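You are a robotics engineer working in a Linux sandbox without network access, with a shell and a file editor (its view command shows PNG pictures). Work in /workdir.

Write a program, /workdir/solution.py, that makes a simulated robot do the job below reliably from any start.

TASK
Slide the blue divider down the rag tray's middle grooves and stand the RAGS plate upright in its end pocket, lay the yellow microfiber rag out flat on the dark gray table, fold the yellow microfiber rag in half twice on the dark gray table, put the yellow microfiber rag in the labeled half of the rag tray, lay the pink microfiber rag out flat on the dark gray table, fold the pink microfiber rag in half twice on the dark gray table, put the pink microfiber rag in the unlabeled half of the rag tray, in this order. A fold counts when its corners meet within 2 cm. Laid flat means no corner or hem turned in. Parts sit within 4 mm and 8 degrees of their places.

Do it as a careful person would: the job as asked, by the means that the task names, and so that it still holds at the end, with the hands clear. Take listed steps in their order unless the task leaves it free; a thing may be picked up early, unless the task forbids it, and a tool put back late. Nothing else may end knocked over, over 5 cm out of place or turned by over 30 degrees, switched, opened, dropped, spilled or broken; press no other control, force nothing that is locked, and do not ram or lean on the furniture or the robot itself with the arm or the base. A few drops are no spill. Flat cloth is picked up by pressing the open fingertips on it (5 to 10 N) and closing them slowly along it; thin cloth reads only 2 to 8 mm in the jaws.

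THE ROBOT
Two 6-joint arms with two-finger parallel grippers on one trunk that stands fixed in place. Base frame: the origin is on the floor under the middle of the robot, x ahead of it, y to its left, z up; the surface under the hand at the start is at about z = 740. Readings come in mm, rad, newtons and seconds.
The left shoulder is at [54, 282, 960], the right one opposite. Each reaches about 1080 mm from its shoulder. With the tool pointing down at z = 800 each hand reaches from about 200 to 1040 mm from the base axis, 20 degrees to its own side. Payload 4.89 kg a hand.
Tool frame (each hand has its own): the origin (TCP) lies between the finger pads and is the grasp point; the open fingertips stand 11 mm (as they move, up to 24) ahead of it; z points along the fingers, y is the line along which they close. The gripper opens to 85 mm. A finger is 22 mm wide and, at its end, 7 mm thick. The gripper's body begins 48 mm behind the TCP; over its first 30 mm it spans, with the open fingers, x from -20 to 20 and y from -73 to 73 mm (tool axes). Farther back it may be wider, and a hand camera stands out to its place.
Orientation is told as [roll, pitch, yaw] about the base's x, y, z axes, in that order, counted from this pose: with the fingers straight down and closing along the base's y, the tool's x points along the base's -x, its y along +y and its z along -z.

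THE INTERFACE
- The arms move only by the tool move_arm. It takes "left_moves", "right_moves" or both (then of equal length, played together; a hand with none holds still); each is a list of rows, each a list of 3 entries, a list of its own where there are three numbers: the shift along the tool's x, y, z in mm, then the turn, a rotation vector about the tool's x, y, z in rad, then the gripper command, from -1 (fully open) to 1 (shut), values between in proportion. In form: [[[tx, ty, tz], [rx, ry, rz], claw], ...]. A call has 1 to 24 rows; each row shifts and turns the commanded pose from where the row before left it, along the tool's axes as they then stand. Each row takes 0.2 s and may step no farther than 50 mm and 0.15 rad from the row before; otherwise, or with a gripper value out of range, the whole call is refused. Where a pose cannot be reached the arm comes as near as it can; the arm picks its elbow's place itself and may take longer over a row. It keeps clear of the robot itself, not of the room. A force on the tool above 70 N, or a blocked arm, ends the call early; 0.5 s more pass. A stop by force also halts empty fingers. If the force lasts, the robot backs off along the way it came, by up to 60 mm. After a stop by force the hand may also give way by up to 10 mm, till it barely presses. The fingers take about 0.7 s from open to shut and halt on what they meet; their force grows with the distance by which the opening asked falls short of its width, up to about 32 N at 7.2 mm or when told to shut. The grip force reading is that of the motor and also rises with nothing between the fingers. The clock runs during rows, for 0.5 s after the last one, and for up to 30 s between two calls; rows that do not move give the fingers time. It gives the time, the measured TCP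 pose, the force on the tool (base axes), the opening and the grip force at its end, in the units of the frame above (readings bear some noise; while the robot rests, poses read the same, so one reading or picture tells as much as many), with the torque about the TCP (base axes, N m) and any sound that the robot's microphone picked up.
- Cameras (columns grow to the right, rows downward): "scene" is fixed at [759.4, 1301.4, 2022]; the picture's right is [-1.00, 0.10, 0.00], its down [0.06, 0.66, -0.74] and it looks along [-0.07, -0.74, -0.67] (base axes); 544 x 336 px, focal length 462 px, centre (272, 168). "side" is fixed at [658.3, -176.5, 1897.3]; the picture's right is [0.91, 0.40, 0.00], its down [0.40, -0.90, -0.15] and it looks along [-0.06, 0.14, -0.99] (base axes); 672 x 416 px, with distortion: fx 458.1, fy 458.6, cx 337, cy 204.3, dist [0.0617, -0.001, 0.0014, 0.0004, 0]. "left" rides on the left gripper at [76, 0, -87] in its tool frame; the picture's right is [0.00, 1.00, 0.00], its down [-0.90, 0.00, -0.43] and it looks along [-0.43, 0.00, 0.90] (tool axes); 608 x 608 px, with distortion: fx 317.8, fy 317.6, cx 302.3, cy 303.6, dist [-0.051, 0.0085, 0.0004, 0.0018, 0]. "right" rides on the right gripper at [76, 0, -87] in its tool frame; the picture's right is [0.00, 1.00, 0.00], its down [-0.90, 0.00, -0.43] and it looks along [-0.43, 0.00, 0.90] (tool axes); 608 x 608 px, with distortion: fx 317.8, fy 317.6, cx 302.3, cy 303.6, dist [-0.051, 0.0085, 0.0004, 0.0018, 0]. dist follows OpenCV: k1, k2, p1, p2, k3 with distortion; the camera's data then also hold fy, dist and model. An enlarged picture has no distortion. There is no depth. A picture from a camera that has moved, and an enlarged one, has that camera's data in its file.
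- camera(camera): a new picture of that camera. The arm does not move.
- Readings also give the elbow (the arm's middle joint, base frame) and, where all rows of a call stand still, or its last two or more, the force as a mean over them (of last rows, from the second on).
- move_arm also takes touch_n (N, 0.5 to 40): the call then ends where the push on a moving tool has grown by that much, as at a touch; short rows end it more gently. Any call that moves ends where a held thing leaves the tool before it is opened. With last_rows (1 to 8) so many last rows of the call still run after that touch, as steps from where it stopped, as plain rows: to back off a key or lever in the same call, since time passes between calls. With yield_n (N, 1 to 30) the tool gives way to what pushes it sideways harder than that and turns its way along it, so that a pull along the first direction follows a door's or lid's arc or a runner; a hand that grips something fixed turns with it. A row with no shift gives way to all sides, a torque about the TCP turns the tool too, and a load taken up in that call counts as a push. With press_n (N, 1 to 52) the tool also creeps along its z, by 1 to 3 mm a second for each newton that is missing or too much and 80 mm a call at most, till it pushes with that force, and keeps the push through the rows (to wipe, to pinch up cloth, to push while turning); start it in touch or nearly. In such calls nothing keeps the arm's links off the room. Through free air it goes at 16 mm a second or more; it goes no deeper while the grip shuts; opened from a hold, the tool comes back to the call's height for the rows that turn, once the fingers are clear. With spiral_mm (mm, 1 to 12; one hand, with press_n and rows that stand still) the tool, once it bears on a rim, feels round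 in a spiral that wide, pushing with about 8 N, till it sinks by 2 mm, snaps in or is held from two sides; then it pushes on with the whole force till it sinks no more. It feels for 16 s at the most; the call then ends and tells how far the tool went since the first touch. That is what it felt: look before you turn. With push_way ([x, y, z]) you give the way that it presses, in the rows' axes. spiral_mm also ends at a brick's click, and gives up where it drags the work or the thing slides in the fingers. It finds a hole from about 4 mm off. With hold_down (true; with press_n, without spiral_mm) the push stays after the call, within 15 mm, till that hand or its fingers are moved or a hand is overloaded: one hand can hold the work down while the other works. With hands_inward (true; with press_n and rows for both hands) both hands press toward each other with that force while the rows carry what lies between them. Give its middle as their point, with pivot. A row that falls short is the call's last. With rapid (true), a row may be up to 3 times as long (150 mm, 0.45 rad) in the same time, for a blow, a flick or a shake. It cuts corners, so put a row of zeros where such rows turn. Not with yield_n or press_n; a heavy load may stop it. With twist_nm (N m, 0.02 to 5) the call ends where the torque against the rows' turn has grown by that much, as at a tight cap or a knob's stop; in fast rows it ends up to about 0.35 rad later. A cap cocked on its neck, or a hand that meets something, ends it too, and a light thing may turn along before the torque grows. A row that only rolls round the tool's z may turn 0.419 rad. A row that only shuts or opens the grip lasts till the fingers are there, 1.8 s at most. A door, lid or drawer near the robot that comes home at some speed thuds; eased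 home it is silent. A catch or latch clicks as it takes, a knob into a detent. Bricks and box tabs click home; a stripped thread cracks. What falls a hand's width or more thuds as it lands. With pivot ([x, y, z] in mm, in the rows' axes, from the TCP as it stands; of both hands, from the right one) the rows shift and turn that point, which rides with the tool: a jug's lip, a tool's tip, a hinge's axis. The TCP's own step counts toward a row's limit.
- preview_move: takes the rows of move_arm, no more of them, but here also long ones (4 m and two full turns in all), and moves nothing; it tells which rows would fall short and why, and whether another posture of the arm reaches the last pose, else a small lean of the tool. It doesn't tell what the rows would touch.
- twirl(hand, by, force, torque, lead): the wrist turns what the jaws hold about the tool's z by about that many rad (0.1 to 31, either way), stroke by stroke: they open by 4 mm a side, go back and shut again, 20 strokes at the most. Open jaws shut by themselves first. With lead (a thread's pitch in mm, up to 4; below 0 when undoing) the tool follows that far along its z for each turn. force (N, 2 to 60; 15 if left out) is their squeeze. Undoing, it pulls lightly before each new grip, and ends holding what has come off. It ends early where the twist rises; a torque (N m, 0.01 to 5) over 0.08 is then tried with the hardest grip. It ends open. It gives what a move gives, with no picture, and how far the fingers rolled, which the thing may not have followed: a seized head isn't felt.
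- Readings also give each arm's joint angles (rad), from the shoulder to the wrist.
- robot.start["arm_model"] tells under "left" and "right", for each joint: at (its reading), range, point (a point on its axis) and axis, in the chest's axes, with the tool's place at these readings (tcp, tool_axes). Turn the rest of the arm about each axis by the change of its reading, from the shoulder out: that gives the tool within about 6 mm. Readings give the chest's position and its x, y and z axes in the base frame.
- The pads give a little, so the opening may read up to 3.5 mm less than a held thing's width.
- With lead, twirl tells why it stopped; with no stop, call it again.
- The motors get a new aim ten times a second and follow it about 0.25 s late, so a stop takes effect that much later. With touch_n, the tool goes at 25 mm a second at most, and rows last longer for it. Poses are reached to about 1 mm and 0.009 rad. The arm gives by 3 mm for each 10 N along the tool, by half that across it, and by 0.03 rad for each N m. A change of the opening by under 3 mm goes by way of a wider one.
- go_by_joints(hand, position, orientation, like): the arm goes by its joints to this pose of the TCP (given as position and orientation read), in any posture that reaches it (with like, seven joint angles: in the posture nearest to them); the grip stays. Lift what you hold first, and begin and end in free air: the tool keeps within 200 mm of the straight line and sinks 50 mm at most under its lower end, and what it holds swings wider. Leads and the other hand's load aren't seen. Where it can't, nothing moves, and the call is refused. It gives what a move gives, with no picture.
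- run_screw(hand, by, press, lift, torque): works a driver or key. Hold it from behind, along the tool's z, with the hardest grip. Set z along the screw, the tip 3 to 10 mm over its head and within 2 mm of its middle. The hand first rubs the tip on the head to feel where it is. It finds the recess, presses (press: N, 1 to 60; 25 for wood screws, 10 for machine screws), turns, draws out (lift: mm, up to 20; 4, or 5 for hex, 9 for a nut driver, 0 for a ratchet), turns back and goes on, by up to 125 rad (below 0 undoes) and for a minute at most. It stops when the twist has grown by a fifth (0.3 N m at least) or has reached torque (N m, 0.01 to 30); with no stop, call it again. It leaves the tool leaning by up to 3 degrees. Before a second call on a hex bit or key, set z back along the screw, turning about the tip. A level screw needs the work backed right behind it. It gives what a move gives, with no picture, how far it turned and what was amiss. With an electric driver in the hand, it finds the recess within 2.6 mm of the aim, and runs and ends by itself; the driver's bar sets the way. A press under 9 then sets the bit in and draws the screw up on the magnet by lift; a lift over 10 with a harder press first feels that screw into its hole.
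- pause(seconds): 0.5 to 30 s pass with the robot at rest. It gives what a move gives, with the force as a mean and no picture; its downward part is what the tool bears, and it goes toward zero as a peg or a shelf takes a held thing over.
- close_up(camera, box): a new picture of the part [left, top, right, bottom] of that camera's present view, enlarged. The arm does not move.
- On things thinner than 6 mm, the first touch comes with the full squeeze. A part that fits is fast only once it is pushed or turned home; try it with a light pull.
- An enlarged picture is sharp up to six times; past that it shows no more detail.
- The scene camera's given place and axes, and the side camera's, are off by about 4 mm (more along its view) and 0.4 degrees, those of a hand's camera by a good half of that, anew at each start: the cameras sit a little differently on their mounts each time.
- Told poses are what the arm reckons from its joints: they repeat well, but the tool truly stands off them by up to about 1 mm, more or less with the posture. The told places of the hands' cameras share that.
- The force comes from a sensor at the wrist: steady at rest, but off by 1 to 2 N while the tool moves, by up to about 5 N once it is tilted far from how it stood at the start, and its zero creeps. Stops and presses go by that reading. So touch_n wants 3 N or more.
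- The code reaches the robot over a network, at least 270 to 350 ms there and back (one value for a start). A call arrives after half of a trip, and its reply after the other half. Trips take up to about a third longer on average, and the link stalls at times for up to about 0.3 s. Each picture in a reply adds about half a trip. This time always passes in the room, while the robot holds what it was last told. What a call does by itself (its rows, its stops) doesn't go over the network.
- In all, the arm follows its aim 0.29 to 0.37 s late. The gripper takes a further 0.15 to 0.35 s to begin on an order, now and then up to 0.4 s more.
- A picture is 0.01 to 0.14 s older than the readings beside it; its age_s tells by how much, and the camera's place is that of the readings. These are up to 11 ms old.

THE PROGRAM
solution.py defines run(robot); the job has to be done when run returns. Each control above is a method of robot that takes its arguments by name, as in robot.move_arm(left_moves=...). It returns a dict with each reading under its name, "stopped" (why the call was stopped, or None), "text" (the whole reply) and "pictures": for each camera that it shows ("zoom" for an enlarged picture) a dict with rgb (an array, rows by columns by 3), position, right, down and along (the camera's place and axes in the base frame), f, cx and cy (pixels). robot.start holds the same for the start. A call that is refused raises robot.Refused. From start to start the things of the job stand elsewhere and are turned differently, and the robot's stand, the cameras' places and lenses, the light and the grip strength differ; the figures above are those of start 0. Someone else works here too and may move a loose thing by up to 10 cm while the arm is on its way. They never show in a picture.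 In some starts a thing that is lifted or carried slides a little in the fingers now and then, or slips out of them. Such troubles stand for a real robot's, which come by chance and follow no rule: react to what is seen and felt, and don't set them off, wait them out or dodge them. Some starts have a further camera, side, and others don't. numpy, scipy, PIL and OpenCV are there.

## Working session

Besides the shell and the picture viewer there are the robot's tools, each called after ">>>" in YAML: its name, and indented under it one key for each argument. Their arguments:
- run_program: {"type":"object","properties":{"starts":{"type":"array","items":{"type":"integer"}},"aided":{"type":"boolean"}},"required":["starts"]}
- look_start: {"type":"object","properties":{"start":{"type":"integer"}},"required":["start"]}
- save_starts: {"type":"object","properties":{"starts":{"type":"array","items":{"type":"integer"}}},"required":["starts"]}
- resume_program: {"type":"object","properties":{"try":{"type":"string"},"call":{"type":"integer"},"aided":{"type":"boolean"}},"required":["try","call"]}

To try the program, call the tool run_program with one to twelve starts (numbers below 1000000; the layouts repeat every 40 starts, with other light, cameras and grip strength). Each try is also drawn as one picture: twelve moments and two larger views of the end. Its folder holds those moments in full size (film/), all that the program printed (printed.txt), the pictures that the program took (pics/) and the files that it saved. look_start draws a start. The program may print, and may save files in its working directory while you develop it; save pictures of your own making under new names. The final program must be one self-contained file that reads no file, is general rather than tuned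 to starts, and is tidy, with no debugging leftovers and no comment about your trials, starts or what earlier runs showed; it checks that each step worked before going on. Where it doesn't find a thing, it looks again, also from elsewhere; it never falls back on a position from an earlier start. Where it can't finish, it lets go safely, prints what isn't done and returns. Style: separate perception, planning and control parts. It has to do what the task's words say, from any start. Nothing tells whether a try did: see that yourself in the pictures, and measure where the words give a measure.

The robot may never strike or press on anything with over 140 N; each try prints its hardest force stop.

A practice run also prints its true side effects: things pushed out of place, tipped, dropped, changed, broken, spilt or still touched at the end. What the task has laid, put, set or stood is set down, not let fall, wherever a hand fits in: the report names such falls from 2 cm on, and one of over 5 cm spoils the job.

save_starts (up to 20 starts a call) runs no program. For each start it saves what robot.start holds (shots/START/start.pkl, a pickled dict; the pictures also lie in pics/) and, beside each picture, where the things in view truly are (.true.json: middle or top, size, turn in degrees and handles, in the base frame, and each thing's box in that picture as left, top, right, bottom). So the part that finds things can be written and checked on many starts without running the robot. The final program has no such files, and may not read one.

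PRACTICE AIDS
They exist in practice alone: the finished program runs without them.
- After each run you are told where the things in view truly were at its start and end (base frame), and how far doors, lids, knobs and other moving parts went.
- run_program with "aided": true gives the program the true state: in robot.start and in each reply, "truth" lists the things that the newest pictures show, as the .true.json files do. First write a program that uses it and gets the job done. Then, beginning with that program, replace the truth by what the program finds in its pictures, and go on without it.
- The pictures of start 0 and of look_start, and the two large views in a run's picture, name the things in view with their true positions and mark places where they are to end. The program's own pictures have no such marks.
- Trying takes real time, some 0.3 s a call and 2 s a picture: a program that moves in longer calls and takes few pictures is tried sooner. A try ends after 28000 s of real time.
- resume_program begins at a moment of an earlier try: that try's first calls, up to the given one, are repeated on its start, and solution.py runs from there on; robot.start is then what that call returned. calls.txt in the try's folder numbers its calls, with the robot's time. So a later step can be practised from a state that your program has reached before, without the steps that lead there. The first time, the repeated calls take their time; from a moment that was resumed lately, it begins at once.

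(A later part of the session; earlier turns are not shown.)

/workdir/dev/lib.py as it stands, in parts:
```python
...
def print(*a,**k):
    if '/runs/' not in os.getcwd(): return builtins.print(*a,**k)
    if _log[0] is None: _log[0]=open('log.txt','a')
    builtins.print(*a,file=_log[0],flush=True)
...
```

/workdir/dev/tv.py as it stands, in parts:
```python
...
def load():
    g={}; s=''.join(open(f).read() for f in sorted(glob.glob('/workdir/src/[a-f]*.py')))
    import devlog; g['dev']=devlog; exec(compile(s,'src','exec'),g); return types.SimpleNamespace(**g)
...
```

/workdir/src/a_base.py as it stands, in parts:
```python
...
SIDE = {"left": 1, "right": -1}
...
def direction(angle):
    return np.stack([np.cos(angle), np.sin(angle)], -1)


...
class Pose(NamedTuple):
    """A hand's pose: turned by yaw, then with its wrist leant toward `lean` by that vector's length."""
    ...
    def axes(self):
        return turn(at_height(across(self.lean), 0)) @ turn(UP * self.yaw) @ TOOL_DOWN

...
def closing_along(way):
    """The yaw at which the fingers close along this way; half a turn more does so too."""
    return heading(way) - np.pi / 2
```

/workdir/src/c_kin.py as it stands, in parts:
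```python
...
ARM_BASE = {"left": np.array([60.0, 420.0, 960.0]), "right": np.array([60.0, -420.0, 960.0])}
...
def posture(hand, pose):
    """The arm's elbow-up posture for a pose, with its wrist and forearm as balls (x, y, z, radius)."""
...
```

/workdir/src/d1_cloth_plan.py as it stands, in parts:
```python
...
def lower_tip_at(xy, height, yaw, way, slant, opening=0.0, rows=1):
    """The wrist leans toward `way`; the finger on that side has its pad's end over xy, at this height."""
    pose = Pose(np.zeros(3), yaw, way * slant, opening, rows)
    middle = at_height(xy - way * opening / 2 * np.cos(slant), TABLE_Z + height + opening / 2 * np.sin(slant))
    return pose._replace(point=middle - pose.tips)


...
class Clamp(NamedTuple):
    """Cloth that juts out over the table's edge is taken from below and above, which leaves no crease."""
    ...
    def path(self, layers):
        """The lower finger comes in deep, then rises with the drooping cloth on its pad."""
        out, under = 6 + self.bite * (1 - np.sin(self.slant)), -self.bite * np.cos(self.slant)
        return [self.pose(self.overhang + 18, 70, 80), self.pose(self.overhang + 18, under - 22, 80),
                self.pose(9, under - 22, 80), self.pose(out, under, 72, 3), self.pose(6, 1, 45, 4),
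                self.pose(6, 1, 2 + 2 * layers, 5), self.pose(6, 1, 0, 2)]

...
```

```bash
cd /workdir; cat build.py dev/devlog.py dev/head.py dev/t_f.py dev/t_k.py dev/hv.py dev/tv.py dev/fake.py tmp/fk.py
```

```text
import sys,glob,re
final='final' in sys.argv; tail=[a for a in sys.argv[1:] if a.endswith('.py')]
files=sorted(glob.glob('/workdir/src/[a-f]*.py'))+(tail or sorted(glob.glob('/workdir/src/g*.py')))
s=''.join(open(f).read() for f in files)
if final: s=''.join(l for l in s.splitlines(True) if not l.rstrip().endswith('#dev'))
else: s=s.replace('\nTABLE_Z = ',"import sys; sys.path.insert(0,'/workdir/dev'); import devlog as dev\nTABLE_Z = ",1)
open('/workdir/solution.py','w').write(s); compile(s,'solution.py','exec'); print(len(s.splitlines()),'lines')
import os,re,time,pickle,cv2,sys,numpy as np
n=int(re.search(r'start(\d+)',os.getcwd()).group(1)) if 'start' in os.getcwd() else 0
var=n//40; opt={}; seen={}; truth={}; _f=[None]; count=[0]; robot=None
np.set_printoptions(precision=1,suppress=True,linewidth=200)
def note(*a):
    if _f[0] is None: _f[0]=open('log.txt','a') if 'runs' in os.getcwd() else sys.stdout
    print(*a,file=_f[0],flush=True)
def moved(arms,paths,rows,why,options):
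    r=arms.reading; f=sys._getframe(2)
    while f.f_code.co_name in('move','must','go','rise'): f=f.f_back
    ex=[l for l in r['text'].split('\n') if not re.match(r'(left_|right_|chest|clock|left joints|right joints|stops so far|hardest press)',l)]
    note(f"[{r['clock']:.1f} #{robot.calls}] {f.f_code.co_name}:{f.f_lineno} n={rows}",*options,*[f"{h[0]} {np.round(r[h+'_position']).astype(int).tolist()} F{r[h+'_ft_force']} w{r[h+'_gripper_width']}" for h in paths],*[e[:170] for e in ex])
class Spy:
    def __init__(s,r):
        global robot
        s.r=r; s.start=r.start; s.Refused=r.Refused; s.calls=0; robot=s; truth.update({t['name']:t for t in r.start.get('truth',[])})
    def __getattr__(s,k):
        def call(**kw):
            s.calls+=1; out=getattr(s.r,k)(**kw); truth.update({t['name']:t for t in out.get('truth',[])})
            if out.get('pictures'): s.pic=list(out['pictures'].values())[0]
            return out
        return call
def keep(name,colour=None):
    count[0]+=1; nm=f'{count[0]:02d}_{name}'
    pickle.dump((robot.pic,dict(truth)),open(nm+'.pkl','wb')); cv2.imwrite(nm+'.jpg',robot.pic['rgb'][...,::-1])
    t=truth.get(f'{colour} microfiber rag')
    if t:
        oc=seen[name]=np.array(t['own_corners']); d=np.linalg.norm(oc[:,None]-oc[None],axis=-1)
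        note('TOP',n,nm,t['lies_open'],int(t['top_z']),str(oc.astype(int).tolist()).replace(' ',''),'sides',[int(d[i,i-1]) for i in range(4)],'max',int(d.max()))
    else: note('TOP',n,nm)
def snap(arms,name,colour='yellow',hands=('left','right')):
    p=np.mean([arms.pose(h).point for h in hands],0); P=arms.look.__func__.__globals__['Picture']
    sc=P((robot.start if 'scene' in robot.start.get('pictures',{}) else scene_start())['pictures']['scene']); arms.look('scene',sc.box_round([p+d for d in([0,0,30],[0,0,-170],[120,0,0],[-120,0,0],[0,140,-80],[0,-140,-80])])); keep(name,colour)
def layout(): return {t['name']:t for t in pickle.load(open(f'/workdir/shots/{n%40}/truth.pkl','rb'))}
def ticket(name='/workdir/tmp/ticket'):
    import fcntl
    with open(name,'r+') as f:
        fcntl.flock(f,fcntl.LOCK_EX); k=int(f.read() or 0); f.seek(0); f.write(str(k+1)); f.truncate()
    return k
def scene_start(): return pickle.load(open(f'/workdir/shots/{n%40}/start.pkl','rb'))
def corners(colour='yellow'): return np.array(truth[f'{colour} microfiber rag']['own_corners'])
def result(*a):
    with open('/workdir/tmp/results.txt','a') as f: print(os.path.basename(os.getcwd()),*a,file=f)

def cached(run,name):
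    import glob
    return pickle.load(open(glob.glob(f'/workdir/runs/{run}/*_{name}.pkl')[0],'rb'))
def spread(c): return int(np.linalg.norm(c[:,None]-c[None],axis=-1).max())
def rel(c): return str((c-c.mean(0)).round().astype(int).tolist()).replace(' ','')

Y='yellow microfiber rag'
class TrueScene:
    def __init__(s):
        T=s.T=dev.layout(); tab=np.array(T['dark gray table']['top']); s.front=tab[0]-289; s.back=s.front+578; s.left=tab[1]+605; s.right=tab[1]-605
        dv=T['tray divider']; s.holder=rectangle((np.array(dv['centre'])+T['label plate']['centre'])/2,np.radians(dv['yaw']),210,75)
        s.tray=rectangle(np.array(T['rag tray']['centre']),np.radians(T['rag tray']['yaw']),196,393)
    def free_y(s,depth,width):
        return next(y for y in np.arange(0,600,10) if min(gap_between(rectangle(np.array([s.front+depth/2,y]),0,depth,width),o) for o in(s.holder,s.tray))>10)
def prefix(robot):
    A=Arms(dev.Spy(robot)); S=TrueScene(); spot=np.array([S.front+180,S.free_y(370,360)])
    return A,S,{c:ClothWork(A,S,c,np.array(S.T[c+' microfiber rag']['centre'][:2]),spot) for c in('yellow','pink')}
def park(W):
    v=W.view('park'); g=np.array([W.scene.back-112,max(v.middle[1],W.scene.holder[:,1].max()+150)])
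    if v.outline[:,0].min()<W.scene.front+350: W.slide(v.middle,g,0.,LEFT)
def one_pass(W,v):
    side=v.sides()[0]; front=W.scene.front; dev.note('side',round(side.trust,2),round(side.bulge),norm(side.chord).round(),round(v.area/294**2,2))
    if v.area>.5*294**2 and side.bulge<40 and norm(side.chord)>200:
        swing=wrap(-np.pi/2-heading(side.chord)); grip=(side.points[25]+side.points[-26])/2; start=grip+across(unit(side.chord))*115
        W.slide(start,np.array([front+115-OVERHANG,W.spot[1]]),swing,unit(side.chord)); v=W.view('edge')
        side=next(s for s in v.sides() if max(s.points[25][0],s.points[-26][0])<front-12); W.spread_from_edge(side); return
    swing=wrap(np.pi/2-heading(side.chord)); plan=abs(swing)<1 and plan_corner_pinches(side,W.spot)
    if not plan:
        W.slide(v.middle,W.spot-[20,0],swing,LEFT); v=W.view('slid'); side=next(s for s in v.sides() if s.chord[1]>0); plan=plan_corner_pinches(side,W.spot)
    if not plan: raise Trouble('no plan')
    W.spread_by_corners(plan)

Y='yellow microfiber rag'
class TrueScene:
    def __init__(s):
        T=s.T=dev.layout(); tab=np.array(T['dark gray table']['top']); s.front=tab[0]-289; s.back=s.front+578; s.left=tab[1]+605; s.right=tab[1]-605
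        dv=T['tray divider']; s.holder=rectangle((np.array(dv['centre'])+T['label plate']['centre'])/2,np.radians(dv['yaw']),210,75)
        s.tray=rectangle(np.array(T['rag tray']['centre']),np.radians(T['rag tray']['yaw']),196,393)
    def free_y(s,depth,width):
        return next(y for y in np.arange(0,600,10) if min(gap_between(rectangle(np.array([s.front+depth/2,y]),0,depth,width),o) for o in(s.holder,s.tray))>10)
def prefix(robot):
    A=Arms(dev.Spy(robot)); S=TrueScene(); spot=np.array([S.front+180,S.free_y(370,360)])
    return A,S,{c:ClothWork(A,S,c,np.array(S.T[c+' microfiber rag']['centre'][:2]),spot) for c in('yellow','pink')}
def park(W):
    v=W.view('park'); g=np.array([W.scene.back-112,max(v.middle[1],W.scene.holder[:,1].max()+150)])
    if v.outline[:,0].min()<W.scene.front+350: W.slide(v.middle,g,0.,LEFT)
def one_pass(W,v):
    side=v.sides()[0]; front=W.scene.front; dev.note('side',round(side.trust,2),round(side.bulge),norm(side.chord).round(),round(v.area/294**2,2))
    if v.area>.5*294**2 and side.bulge<40 and norm(side.chord)>200:
        swing=wrap(-np.pi/2-heading(side.chord)); grip=(side.points[25]+side.points[-26])/2; start=grip+across(unit(side.chord))*115
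        W.slide(start,np.array([front+115-OVERHANG,W.spot[1]]),swing,unit(side.chord)); v=W.view('edge')
        side=next(s for s in v.sides() if max(s.points[25][0],s.points[-26][0])<front-12); W.spread_from_edge(side); return
    swing=wrap(np.pi/2-heading(side.chord)); plan=abs(swing)<1 and plan_corner_pinches(side,W.spot)
    if not plan:
        W.slide(v.middle,W.spot-[20,0],swing,LEFT); v=W.view('slid'); side=next(s for s in v.sides() if s.chord[1]>0); plan=plan_corner_pinches(side,W.spot)
    if not plan: raise Trouble('no plan')
    W.spread_by_corners(plan)
def run(robot):
    A,S,W=prefix(robot); dev.opt['pinch']=[(22,50,25,0),(42,40,0,0),(55,50,0,0),(45,40,0,14)][dev.var]
    try:
        park(W['pink']); W=W['yellow']
        for k in range(2): one_pass(W,W.view(f'p{k}'))
        W.view('p2')
    except Trouble as e: dev.note('TROUBLE',e)

Y='yellow microfiber rag'
class TrueScene:
    def __init__(s):
        T=s.T=dev.layout(); tab=np.array(T['dark gray table']['top']); s.front=tab[0]-289; s.back=s.front+578; s.left=tab[1]+605; s.right=tab[1]-605
        dv=T['tray divider']; s.holder=rectangle((np.array(dv['centre'])+T['label plate']['centre'])/2,np.radians(dv['yaw']),210,75)
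        s.tray=rectangle(np.array(T['rag tray']['centre']),np.radians(T['rag tray']['yaw']),196,393)
    def free_y(s,depth,width):
        return next(y for y in np.arange(0,600,10) if min(gap_between(rectangle(np.array([s.front+depth/2,y]),0,depth,width),o) for o in(s.holder,s.tray))>10)
def prefix(robot):
    A=Arms(dev.Spy(robot)); S=TrueScene(); W=ClothWork(A,S); spot=np.array([S.front+180,S.free_y(370,360)])
    def look(name,c=spot):
        v=W.view('yellow',c); dev.keep(name,'yellow'); return v
    return A,S,W,spot,look
def to_edge(W,look,q,line,reach,y,name):
    goal=np.array([W.scene.front+reach,y]); W.slide(q.mean(0),goal,wrap(-heading(line)),line if name!='edge1' else across(line)); return look(name,goal)
def chain(A,S,W,look,v,y):
    q=v.frame(); L=(norm(q[1]-q[0])+norm(q[2]-q[3]))/2; dev.note('flat',norm(q-np.roll(q,1,0)))
    q=to_edge(W,look,q,unit(q[1]+q[2]-q[0]-q[3]),L/2-OVERHANG,y,'edge1').frame(); dev.note(q)
    W.fold(q,L,{'left':.915,'right':.085},1)
    q=look('fold1',np.array([S.front+185,y])).frame(); L=(norm(q[3]-q[0])+norm(q[2]-q[1]))/2; dev.note('strip',norm(q-np.roll(q,1,0)))
    q=to_edge(W,look,q,unit(q[2]+q[3]-q[0]-q[1]),L/2-OVERHANG,y,'edge2').frame(); dev.note(q)
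    W.fold(q,L,{'left':.5},2)
    q=look('fold2',np.array([S.front+185,y])).frame(); dev.note('square',norm(q-np.roll(q,1,0)))
    D=norm(q[2]-q[0]); q=to_edge(W,look,q,unit(q[0]-q[2]),D/2-44,min(y,60),'edge3').frame(); k=np.argmin(q[:,0]); h='right'
    c=np.array(S.T['labeled half of the rag tray']['top'][:2]); ty=np.radians(S.T['rag tray']['yaw'])
    g=max([direction(ty+np.pi/4+i*np.pi/2) for i in range(4)],key=lambda g:g@unit([-1,0]))
    for yaw in(np.pi/2,-np.pi/2):
        C=plan_clamp(h,q[k],q[k-2],D,S.front,yaw); P=stow_path(h,c,g,C.yaw+wrap(heading(g)-heading(-C.inward)),D,C.bite); T=C.path(4)+sum(P,[])
        if untwisted(h,T) and all(within_reach(h,p) for p in T): break
    dev.note(C); A.go({'left':rest_pose('left')}); W.clamp({h:C},4); A.must({h:lift_path(C,D-C.bite)},speed=130); A.must({h:P[0]},speed=160); A.must({h:P[1]},speed=90); dev.snap(A,'laid',hands=[h]); A.move({h:P[2]})
    A.go({h:held_at(h,c+[5,0],250,0.,opening=85)}); A.look(h,[150,50,450,350]); dev.keep('tray','yellow')
def run(robot):
    A,S,W,spot,look=prefix(robot); dev.opt['slant']=0.0
    pic,tr=dev.cached(f'011_start{dev.n}','flat')
    try: chain(A,S,W,look,RagView(Picture(pic),'yellow',spot),spot[1])
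    except Trouble as e: dev.note('TROUBLE',e)
    dev.result(*[f'{k} {dev.rel(c)} {dev.spread(c)};' for k,c in dev.seen.items() if k in('fold1','fold2','tray')])
import sys,glob,re; sys.path.insert(0,'/workdir/dev'); from tv import *
def draw(f,half=190,grain=1.0):
    pic,tr=pickle.load(open(f,'rb'))[:2]; P=L.Picture(pic); b=f.split('/')[-1]
    c='pink' if ('pink' in b or '_P' in b) else 'yellow'; t=tr[f'{c} microfiber rag']
    v=L.RagView(P,c,np.array(t['centre'][:2])); T=L.TopView(P,v.middle,half,grain=grain); im=T.rgb[...,::-1].copy(); px=lambda p:tuple(map(int,T.pixel(p)))
    n=L.across(L.unit(np.roll(v.outline,-3,0)-np.roll(v.outline,3,0)))
    for p,h in zip((v.outline-4*n)[::2],v.hem[::2]): cv2.circle(im,px(p),1,(int(255*(1-h)),int(255*h),0),-1)
    for q in t['own_corners']: cv2.circle(im,px(P.on_level(P.pixels(q),742)),8,(0,0,255),1)
    for k in v.corners(): cv2.putText(im,f'{k.trust:.2f}'[1:],px(k.point-k.inward*14+[-4,10]),0,.42,(255,255,255),1)
    S=v.sides()
    if S: cv2.line(im,px(S[0].first.point),px(S[0].second.point),(255,255,255),1); cv2.putText(im,' '.join(f'{s.trust:.2f}' for s in S[:3])+f' a={v.area/294**2:.2f}',(4,im.shape[0]-6),0,.45,(0,255,255),1)
    return im
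if __name__=='__main__':
    fs=sys.argv[3:]; mont([draw(f,int(sys.argv[2]),int(sys.argv[2])/160) for f in fs],int(sys.argv[1]),'/workdir/v/a.png',1,[f.split('runs/')[-1][:-4] for f in fs])
import sys,glob,pickle,types,numpy as np,cv2
sys.path.insert(0,'/workdir'); sys.path.insert(0,'/workdir/dev')
from mont import mont
def load():
    g={}; s=''.join(open(f).read() for f in sorted(glob.glob('/workdir/src/[a-f]*.py')))
    import devlog; g['dev']=devlog; exec(compile(s,'src','exec'),g); return types.SimpleNamespace(**g)
L=load()
def topview(f,half=215,grain=1.0,colour='yellow',marks=True):
    pic,tr=pickle.load(open(f,'rb'))[:2]; t=tr[f'{colour} microfiber rag']; oc=np.array(t['own_corners'])
    P=L.Picture(pic); T=L.TopView(P,np.array(t['centre'][:2]),half,grain=grain); im=T.rgb[...,::-1].copy()
    if marks:
        for k,c in enumerate(oc):
            p=T.pixel(P.on_level(P.pixels(c),742)).astype(int); cv2.circle(im,tuple(map(int,p)),7,(0,0,255),1); cv2.putText(im,f'{int(c[2]-740)}',tuple(map(int,p+[8,-8])),0,.4,(255,255,255),1)
    return im
if __name__=='__main__':
    fs=sys.argv[2:]; mont([topview(f) for f in fs],int(sys.argv[1]),'/workdir/v/a.png',.9,[f.split('runs/')[-1][:-4] for f in fs])
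"kinematic stand-in for the robot, to shake out coding slips"
import numpy as np,pickle
from scipy.spatial.transform import Rotation as Rot
R0=np.diag([-1.,1,-1])
class Fake:
    Refused=RuntimeError
    def __init__(s,n,pics):
        s.start=pickle.load(open(f'/workdir/shots/{n}/start.pkl','rb')); s.r=dict(s.start); s.pics=pics
    def move_arm(s,**kw):
        r=s.r=dict(s.r,text='',stopped=None,pictures={})
        for h in('left','right'):
            rows=kw.get(h+'_moves')
            if not rows: continue
            assert len(rows)<=24
            p=np.array(r[h+'_position']); R=Rot.from_euler('xyz',r[h+'_orientation']).as_matrix()@R0; k=3 if kw.get('rapid') else 1
            for t,w,c in rows:
                assert np.linalg.norm(t)<=50*k and np.linalg.norm(w)<=.15*k,(t,w)
                p=p+R@t; R=R@Rot.from_rotvec(w).as_matrix()
            r[h+'_position']=p.tolist(); r[h+'_orientation']=Rot.from_matrix(R@R0).as_euler('xyz').tolist(); r[h+'_gripper_width']=round(max(3,42.5*(1-c)),1)
        r['clock']+=.2*len(rows or kw.get('left_moves'))+.85
        return r
    def close_up(s,camera,box): return s.pics(camera)
    def preview_move(s,**kw): return {'text':'every row is in reach'}
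import sys,runpy,pickle,glob; sys.path.insert(0,'/workdir/dev'); import fake,devlog as dev, numpy as np
for n in(1,47,93,121,127,133):
    dev.n=n; dev.var=n//40; g=runpy.run_path('/workdir/solution.py'); L=g['run'].__globals__; print('----',n)
    dev.keep=lambda *a:None; dev.snap=lambda *a,**k:None; dev.result=print; dev.moved=lambda *a:None
    fs=iter([f'028_start{n%40}/05_pink',f'028_start{n%40}/03_yellow','011_start5/02_p','027_start5/01_edge1','011_start5/06_flat'])
    def view(s,name=''):
        pic,tr=pickle.load(open(f'/workdir/runs/{next(fs)}.pkl','rb')); print(name); return L['RagView'](L['Picture'](pic),s.colour,np.array(tr[s.colour+' microfiber rag']['centre'][:2]))
    L['ClothWork'].view=view
    try: g['run'](fake.Fake(n%40,None))
    except StopIteration as e: print('stop')
```

```bash
cd /workdir; python3 dev/hv.py 4 215 runs/029_start{1,7,13,53}/*_p1_Y.pkl runs/029_start{1,7,13,53}/*_edge_Y.pkl runs/029_start{13,53,93}/*_p2_Y.pkl; python3 -c "
from PIL import Image; print(Image.open('v/a.png').size)"
```

```text
(1280, 960)
```

View /workdir/v/a.png

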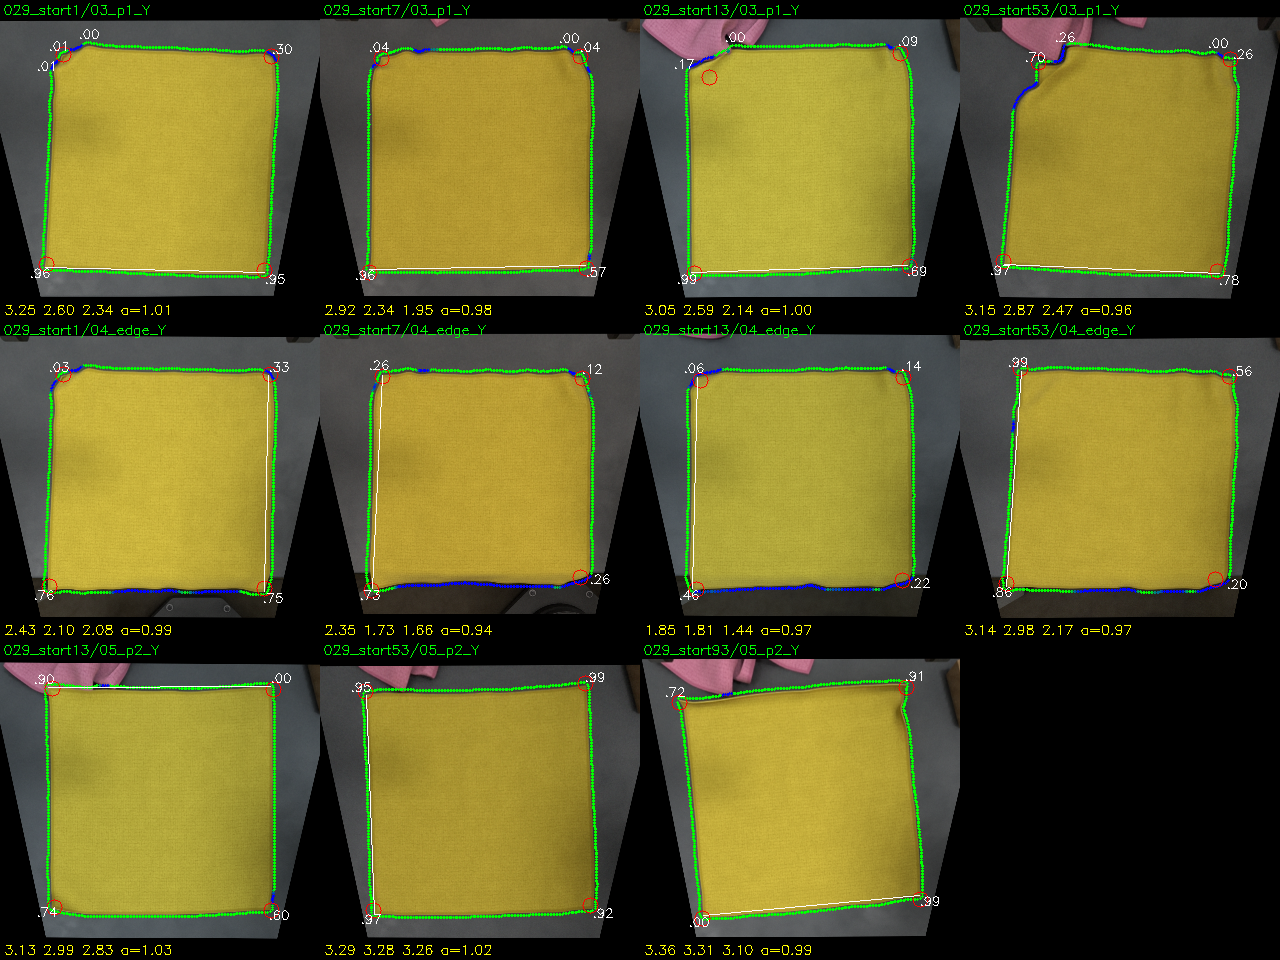

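```bash
cd /workdir; cat dev/t_pr.py; grep -l "fall short" -r runs/*/log.txt runs/*/printed.txt 2>/dev/null | head; for s in 41 47; do grep -E "TOP|span|pinch:809|TROUBLE" runs/029_start$s/log.txt | cut -c1-170; done; python3 - <<'E'
import pickle
for n in range(20):
    T={t['name']:t for t in pickle.load(open(f'/workdir/shots/{n}/truth.pkl','rb'))}
    tab=T['dark gray table']['top']; print(n,'front',round(tab[0]-289),'yc',round(tab[1]),'div',[round(x) for x in T['tray divider']['centre'][:2]],round(T['tray divider']['yaw']),'tray',[round(x) for x in T['rag tray']['centre'][:2]],round(T['rag tray']['yaw']),'Y',[round(x) for x in T['yellow microfiber rag']['centre'][:2]],'P',[round(x) for x in T['pink microfiber rag']['centre'][:2]])
E
```

```text
Y='yellow microfiber rag'
class TrueScene:
    def __init__(s):
        T=s.T=dev.layout(); tab=np.array(T['dark gray table']['top']); s.front=tab[0]-289; s.back=s.front+578; s.left=tab[1]+605; s.right=tab[1]-605
        dv=T['tray divider']; s.holder=rectangle((np.array(dv['centre'])+T['label plate']['centre'])/2,np.radians(dv['yaw']),210,75)
        s.tray=rectangle(np.array(T['rag tray']['centre']),np.radians(T['rag tray']['yaw']),196,393)
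    def free_y(s,depth,width):
        return next(y for y in np.arange(0,600,10) if min(gap_between(rectangle(np.array([s.front+depth/2,y]),0,depth,width),o) for o in(s.holder,s.tray))>10)
def prefix(robot):
    A=Arms(dev.Spy(robot)); S=TrueScene(); W=ClothWork(A,S); spot=np.array([S.front+180,S.free_y(370,360)])
    def look(name,c=spot):
        v=W.view('yellow',c); dev.keep(name,'yellow'); return v
    return A,S,W,spot,look
def run(robot):
    import pickle
    A=Arms(dev.Spy(robot)); rng=np.random.default_rng(dev.n); out=[]; h='right' if dev.n%2 else 'left'
    o='left' if h=='right' else 'right'
    A.go({o:rest_pose(o),h:Pose(np.array([520.,0,900]))})
    for k in range(110):
        lam=rng.uniform(.3,1.55); az=rng.uniform(-.3,1.3); u=direction(-SIDE[h]*az); xy=np.array([rng.uniform(310,440),rng.uniform(-200,200)]); z=rng.uniform(-25,25)
        yaw=closing_along(u)+np.pi*rng.integers(2); p=tips_pose(xy,z,yaw,-u*lam,70); p=unwound(h,p)
        st=A.aims(); mid=p.but(point=p.point+[180,0,60]); poses=[st,*steps(st,{h:[mid,p]},600,1.2)]
        t=A.robot.preview_move(**A._rows([h],poses))['text']; out.append((h,tuple(p),lam,az,xy,len(poses)-1,t))
    pickle.dump(out,open('probe.pkl','wb'))
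runs/010_start9/log.txt
TOP 41 01_park_P 0.26 808 [[822,342,741],[768,272,741],[840,173,741],[665,192,745]] sides [217, 88, 122, 176] max 217
TOP 41 02_p0_Y 0.3 800 [[533,233,741],[498,135,743],[546,9,741],[589,225,743]] sides [56, 104, 134, 220] max 224
[25.4 #14] pinch:809 n=10 press_n l [585, 179, 766] F[-1.4, 0.5, 9.6] w3.3 r [568, 42, 768] F[0.9, 0.7, 10.4] w2.0
span 198.26841077410543
TOP 41 03_p1_Y 0.82 768 [[522,258,741],[445,64,747],[717,67,741],[717,276,743]] sides [195, 208, 272, 209] max 344
TOP 41 04_edge_Y 0.68 772 [[519,264,741],[385,206,681],[512,-8,741],[672,103,746]] sides [222, 157, 255, 194] max 311
TOP 47 01_park_P 0.28 794 [[748,521,741],[730,417,741],[839,326,767],[669,376,741]] sides [165, 105, 144, 179] max 216
TOP 47 02_p0_Y 0.32 799 [[542,440,741],[491,356,741],[503,211,741],[614,416,743]] sides [75, 98, 145, 233] max 233
[26.3 #14] pinch:809 n=10 press_n l [587, 382, 765] F[0.6, 1.8, 8.7] w2.0 r [536, 240, 767] F[2.1, 0.6, 8.8] w2.0
span 206.1494095049991
TOP 47 03_p1_Y 0.96 758 [[418,468,752],[408,175,741],[695,173,744],[686,443,743]] sides [269, 293, 287, 270] max 404
TOP 47 04_edge_Y 0.81 767 [[323,201,702],[475,120,741],[642,356,741],[381,475,743]] sides [283, 176, 289, 286] max 367
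0 front 411 yc -5 div [838, 7] -99 tray [617, -273] -9 Y [556, 321] P [807, 263]
1 front 411 yc -105 div [877, -129] -71 tray [753, -412] -83 Y [533, 157] P [757, 266]
2 front 411 yc -5 div [869, -21] -83 tray [715, -385] -33 Y [539, 327] P [835, 343]
3 front 511 yc -55 div [908, -7] -86 tray [766, -413] 83 Y [617, 240] P [847, 234]
4 front 461 yc -5 div [850, -38] -55 tray [746, -334] 108 Y [589, 303] P [841, 272]
5 front 411 yc -155 div [821, -219] -91 tray [577, -434] -10 Y [505, 171] P [788, 116]
6 front 561 yc -55 div [850, -96] -122 tray [792, -442] -18 Y [725, 274] P [923, 236]
7 front 361 yc 45 div [763, -8] -95 tray [670, -326] -56 Y [534, 355] P [739, 392]
8 front 511 yc -55 div [829, -33] -110 tray [769, -401] -98 Y [686, 245] P [926, 251]
9 front 361 yc -55 div [738, -119] -75 tray [669, -468] -10 Y [529, 298] P [746, 198]
10 front 561 yc -105 div [957, -251] -114 tray [723, -376] 5 Y [704, 215] P [927, 273]
11 front 361 yc -55 div [739, -38] -89 tray [617, -420] 71 Y [460, 293] P [716, 227]
12 front 411 yc 45 div [855, 38] -82 tray [688, -290] -54 Y [515, 381] P [710, 380]
13 front 511 yc -105 div [886, -134] -76 tray [753, -483] 58 Y [641, 159] P [868, 230]
14 front 411 yc -105 div [776, -115] -54 tray [717, -494] -33 Y [507, 207] P [716, 258]
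15 front 461 yc -5 div [885, -17] -74 tray [685, -339] 180 Y [572, 375] P [753, 342]
16 front 461 yc -105 div [913, -196] -99 tray [664, -301] 10 Y [602, 165] P [823, 214]
17 front 511 yc -155 div [867, -131] -119 tray [833, -533] 71 Y [621, 168] P [867, 219]
18 front 461 yc 45 div [831, 73] -87 tray [675, -332] -159 Y [588, 399] P [824, 365]
19 front 411 yc -55 div [796, 2] -77 tray [677, -337] -62 Y [541, 208] P [802, 241]
```

View /workdir/start0/pics/000_scene.png

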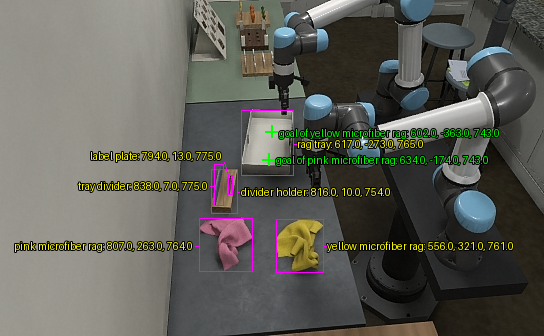

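```bash
cd /workdir; ls runs/*/probe.pkl | head -20; cat > tmp/col.py <<'E'
import sys,glob,pickle,re; sys.path.insert(0,'/workdir/dev'); from tv import *
from collections import Counter
D=[]
for f in glob.glob('/workdir/runs/*/probe.pkl'): D+=pickle.load(open(f,'rb'))
print(len(D)); print(Counter(re.sub(r'[\d.]+','N',d[-1])[:150] for d in D).most_common(8))
E
python3 tmp/col.py
```

```text
runs/025_start0/probe.pkl
runs/025_start1/probe.pkl
runs/025_start2/probe.pkl
runs/025_start3/probe.pkl
440
[('every row is in reach', 189), ("left hand would fall short: row N (row N: the arm would meet the robot's body; short by N mm and N rad; no clear posture reaches the last pose from he", 90), ("right hand would fall short: row N (row N: the arm would meet the robot's body; short by N mm and N rad; no clear posture reaches the last pose from h", 84), ('left hand would fall short: row N (row N: joint N at its end (N is at the shoulder); short by N mm and N rad; no clear posture reaches the last pose f', 15), ('right hand would fall short: row N (row N: joint N at its end (N is at the shoulder); short by N mm and N rad; no clear posture reaches the last pose ', 11), ("left hand would fall short: row N (row N: the arm would meet the robot's body; short by N mm and N rad; another posture of the arm reaches the last po", 11), ('right hand would fall short: row N (row N: joint N at its end (N is at the shoulder); short by N mm and N rad; another posture of the arm reaches the ', 10), ('left hand would fall short: row N (row N: joint N at its end (N is at the shoulder); short by N mm and N rad; another posture of the arm reaches the l', 9)]
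```

```bash
cd /workdir; cat > tmp/col.py <<'E'
import sys,glob,pickle,re; sys.path.insert(0,'/workdir/dev'); from tv import *
import matplotlib; matplotlib.use('Agg'); import matplotlib.pyplot as plt
D=[]
for f in glob.glob('/workdir/runs/025*/probe.pkl'): D+=pickle.load(open(f,'rb'))
fig,ax=plt.subplots(1,2,figsize=(14,7))
for h,p,lam,az,xy,n,t in D:
    p=L.Pose(*p); a=L.posture(h,p); j=a.links[1,:3]; w=a.links[0,:3]; j2=a.links[3,:3]
    c='g' if 'every row' in t else 'r' if 'body' in t else 'b'
    if abs(a.roll)>2.98: continue
    span=817-a.spare_reach
    ax[0].plot(min(j[0],j2[0]),j[2],c+('.' if span>170 else 'x')); ax[1].plot(span,j[2],c+'.')
ax[0].grid(); ax[1].grid(); plt.tight_layout(); plt.savefig('v/a.png',dpi=80)
for s in(.7,.65,.6,.55,.5):
    c=L.Clamp(np.array([411,262.]),L.AHEAD,32.5,-np.pi/2,s); print(s,[ (np.round(q.point),np.round(L.posture('left',q).links[1,:3]),round(817-L.posture('left',q).spare_reach)) for q in c.path(1)[:2]])
E
python3 tmp/col.py
```

```text
Traceback (most recent call last):
  File "/workdir/tmp/col.py", line 2, in <module>
    import matplotlib; matplotlib.use('Agg'); import matplotlib.pyplot as plt
    ^^^^^^^^^^^^^^^^^
ModuleNotFoundError: No module named 'matplotlib'
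```

```bash
cd /workdir; cat > tmp/col.py <<'E'
import sys,glob,pickle,re; sys.path.insert(0,'/workdir/dev'); from tv import *
D=[]
for f in glob.glob('/workdir/runs/025*/probe.pkl'): D+=pickle.load(open(f,'rb'))
im=np.full((600,1200,3),255,np.uint8)
for k in range(0,400,50):
    for o in(0,600): cv2.line(im,(o+k*3//2,0),(o+k*3//2,600),(200,)*3); cv2.putText(im,str(k),(o+k*3//2,595),0,.4,(0,0,0))
for z in range(750,1050,50): cv2.line(im,(0,(1030-z)*2),(1200,(1030-z)*2),(200,)*3); cv2.putText(im,str(z),(0,(1030-z)*2),0,.4,(0,0,0))
for h,p,lam,az,xy,n,t in D:
    p=L.Pose(*p); a=L.posture(h,p); j=a.links[1,:3]; w=a.links[0,:3]; j2=a.links[3,:3]
    c=(0,160,0) if 'every row' in t else (0,0,255) if 'body' in t else (255,0,0)
    if abs(a.roll)>2.98: continue
    span=817-a.spare_reach
    cv2.circle(im,(int(min(j[0],j2[0])*1.5),int((1030-j[2])*2)),3,c,-1 if span>170 else 1); cv2.circle(im,(600+int(span*1.5),int((1030-j[2])*2)),3,c,-1)
cv2.imwrite('v/a.png',im)
for s in(.7,.65,.6,.55,.5):
    c=L.Clamp(np.array([411,262.]),L.AHEAD,32.5,-np.pi/2,s); print(s,[ (np.round(q.point),np.round(L.posture('left',q).links[1,:3]),round(817-L.posture('left',q).spare_reach)) for q in c.path(1)[:2]])
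E
python3 tmp/col.py
```

```text
0.7 [(array([383., 262., 846.]), array([151., 272., 967.]), 110), (array([383., 262., 733.]), array([151., 272., 854.]), 152)]
0.65 [(array([385., 262., 845.]), array([159., 272., 977.]), 118), (array([385., 262., 731.]), array([159., 272., 864.]), 151)]
0.6 [(array([386., 262., 843.]), array([167., 272., 987.]), 127), (array([386., 262., 729.]), array([167., 272., 873.]), 152)]
0.55 [(array([388., 262., 842.]), array([176., 272., 996.]), 138), (array([388., 262., 727.]), array([176., 272., 882.]), 154)]
0.5 [(array([389., 262., 841.]), array([ 186.,  272., 1005.]), 148), (array([389., 262., 725.]), array([186., 272., 890.]), 158)]
```

View /workdir/v/a.png

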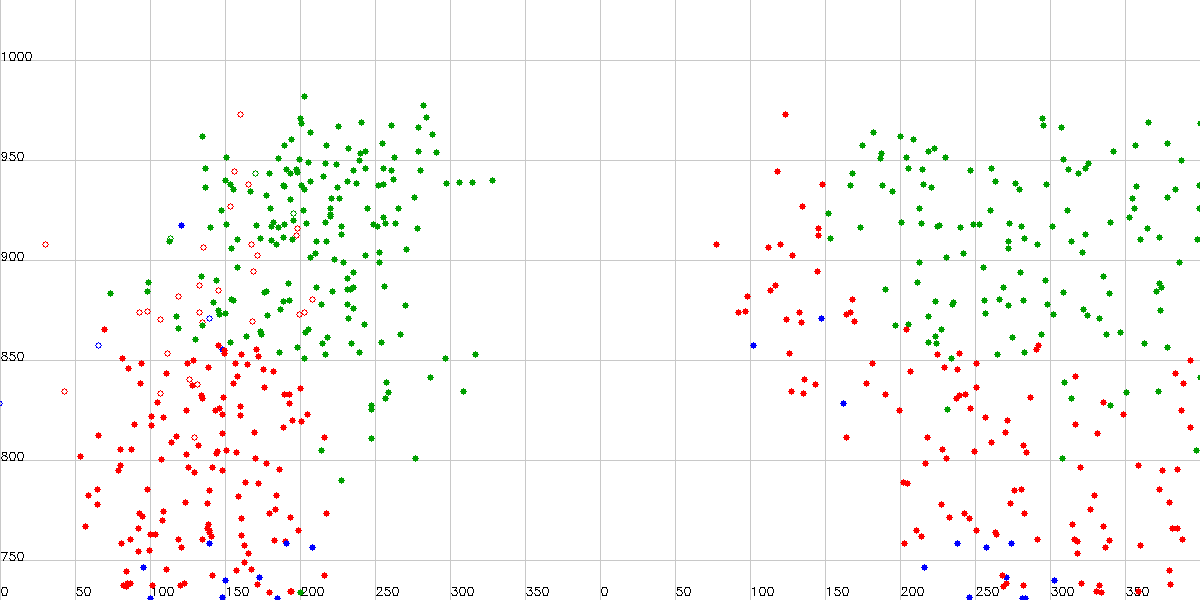

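```bash
cd /workdir; cat > tmp/col2.py <<'E'
import sys; sys.path.insert(0,'/workdir/dev'); from tv import *
def ok(h,p):
    a=L.posture(h,p); j=a.links[1,:3]; j2=a.links[3,:3]; span=817-a.spare_reach
    w=p.point-242*p.axes[:,2]
    return np.hypot(*(w[:2]-L.ARM_BASE[h][:2]))>140 and span>(158 if j[2]>905 else 176) and not(min(j[0],j2[0])<232 and j[2]<863) and a.spare_reach>14
for front in(361,411,461):
  for al in(0,45,60,75,90):
    s=''
    for y in range(0,400,30):
        for h in L.HANDS:
            inw=L.direction(-L.SIDE[h]*np.radians(al)); best=0
            for sl in np.arange(.3,.91,.1):
                P=[L.lower_tip_at(np.array([front-13,y+L.SIDE[h]*122])-inw*o,z,L.closing_along(inw),-inw,sl,op) for o,z,op in((45,50,80),(45,-45,80),(0,-45,80),(0,1,0))]
                if all(ok(h,p) for p in P): best=sl
            s+=str(int(round(best*10)))
        s+=' '
    print(front,f'{al:2d}',s)
print('      ',*[f'{y//10:2d}' for y in range(0,400,30)])
E
python3 tmp/col2.py
```

```text
361  0 66 67 47 37 07 07 07 07 07 07 07 07 08 08 
361 45 44 46 36 06 06 06 06 06 06 06 06 06 06 06 
361 60 44 46 36 06 06 06 06 06 06 06 06 96 96 96 
361 75 66 56 47 37 07 07 07 07 09 99 99 99 99 99 
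361 90 99 99 99 99 99 99 99 99 99 99 99 99 99 99 
411  0 66 66 66 57 47 37 07 07 07 07 07 07 07 07 
411 45 66 56 46 46 36 36 06 06 06 06 06 36 96 96 
411 60 77 67 57 56 47 47 38 39 39 99 99 99 99 99 
411 75 99 79 89 89 99 99 99 99 99 99 99 99 99 99 
411 90 99 99 99 99 99 99 99 99 99 99 99 99 99 99 
461  0 66 66 66 67 67 57 47 47 47 47 37 47 47 47 
461 45 77 78 78 68 59 59 59 59 59 69 79 99 99 99 
461 60 99 89 89 79 79 89 99 99 99 99 99 99 99 99 
461 75 99 99 99 99 99 99 99 99 99 99 99 99 99 99 
461 90 99 99 99 99 99 99 99 99 99 99 99 99 99 99 
        0  3  6  9 12 15 18 21 24 27 30 33 36 39
```

```bash
cd /workdir; python3 dev/hv.py 4 170 runs/028_start{0,1,2,3,4,6}/*_yellow.pkl runs/028_start{0,1,2,3,4,6}/*_pink.pkl  runs/029_start{41,47,87,127}/*_p1_Y.pkl
```

```text
(no output)
```

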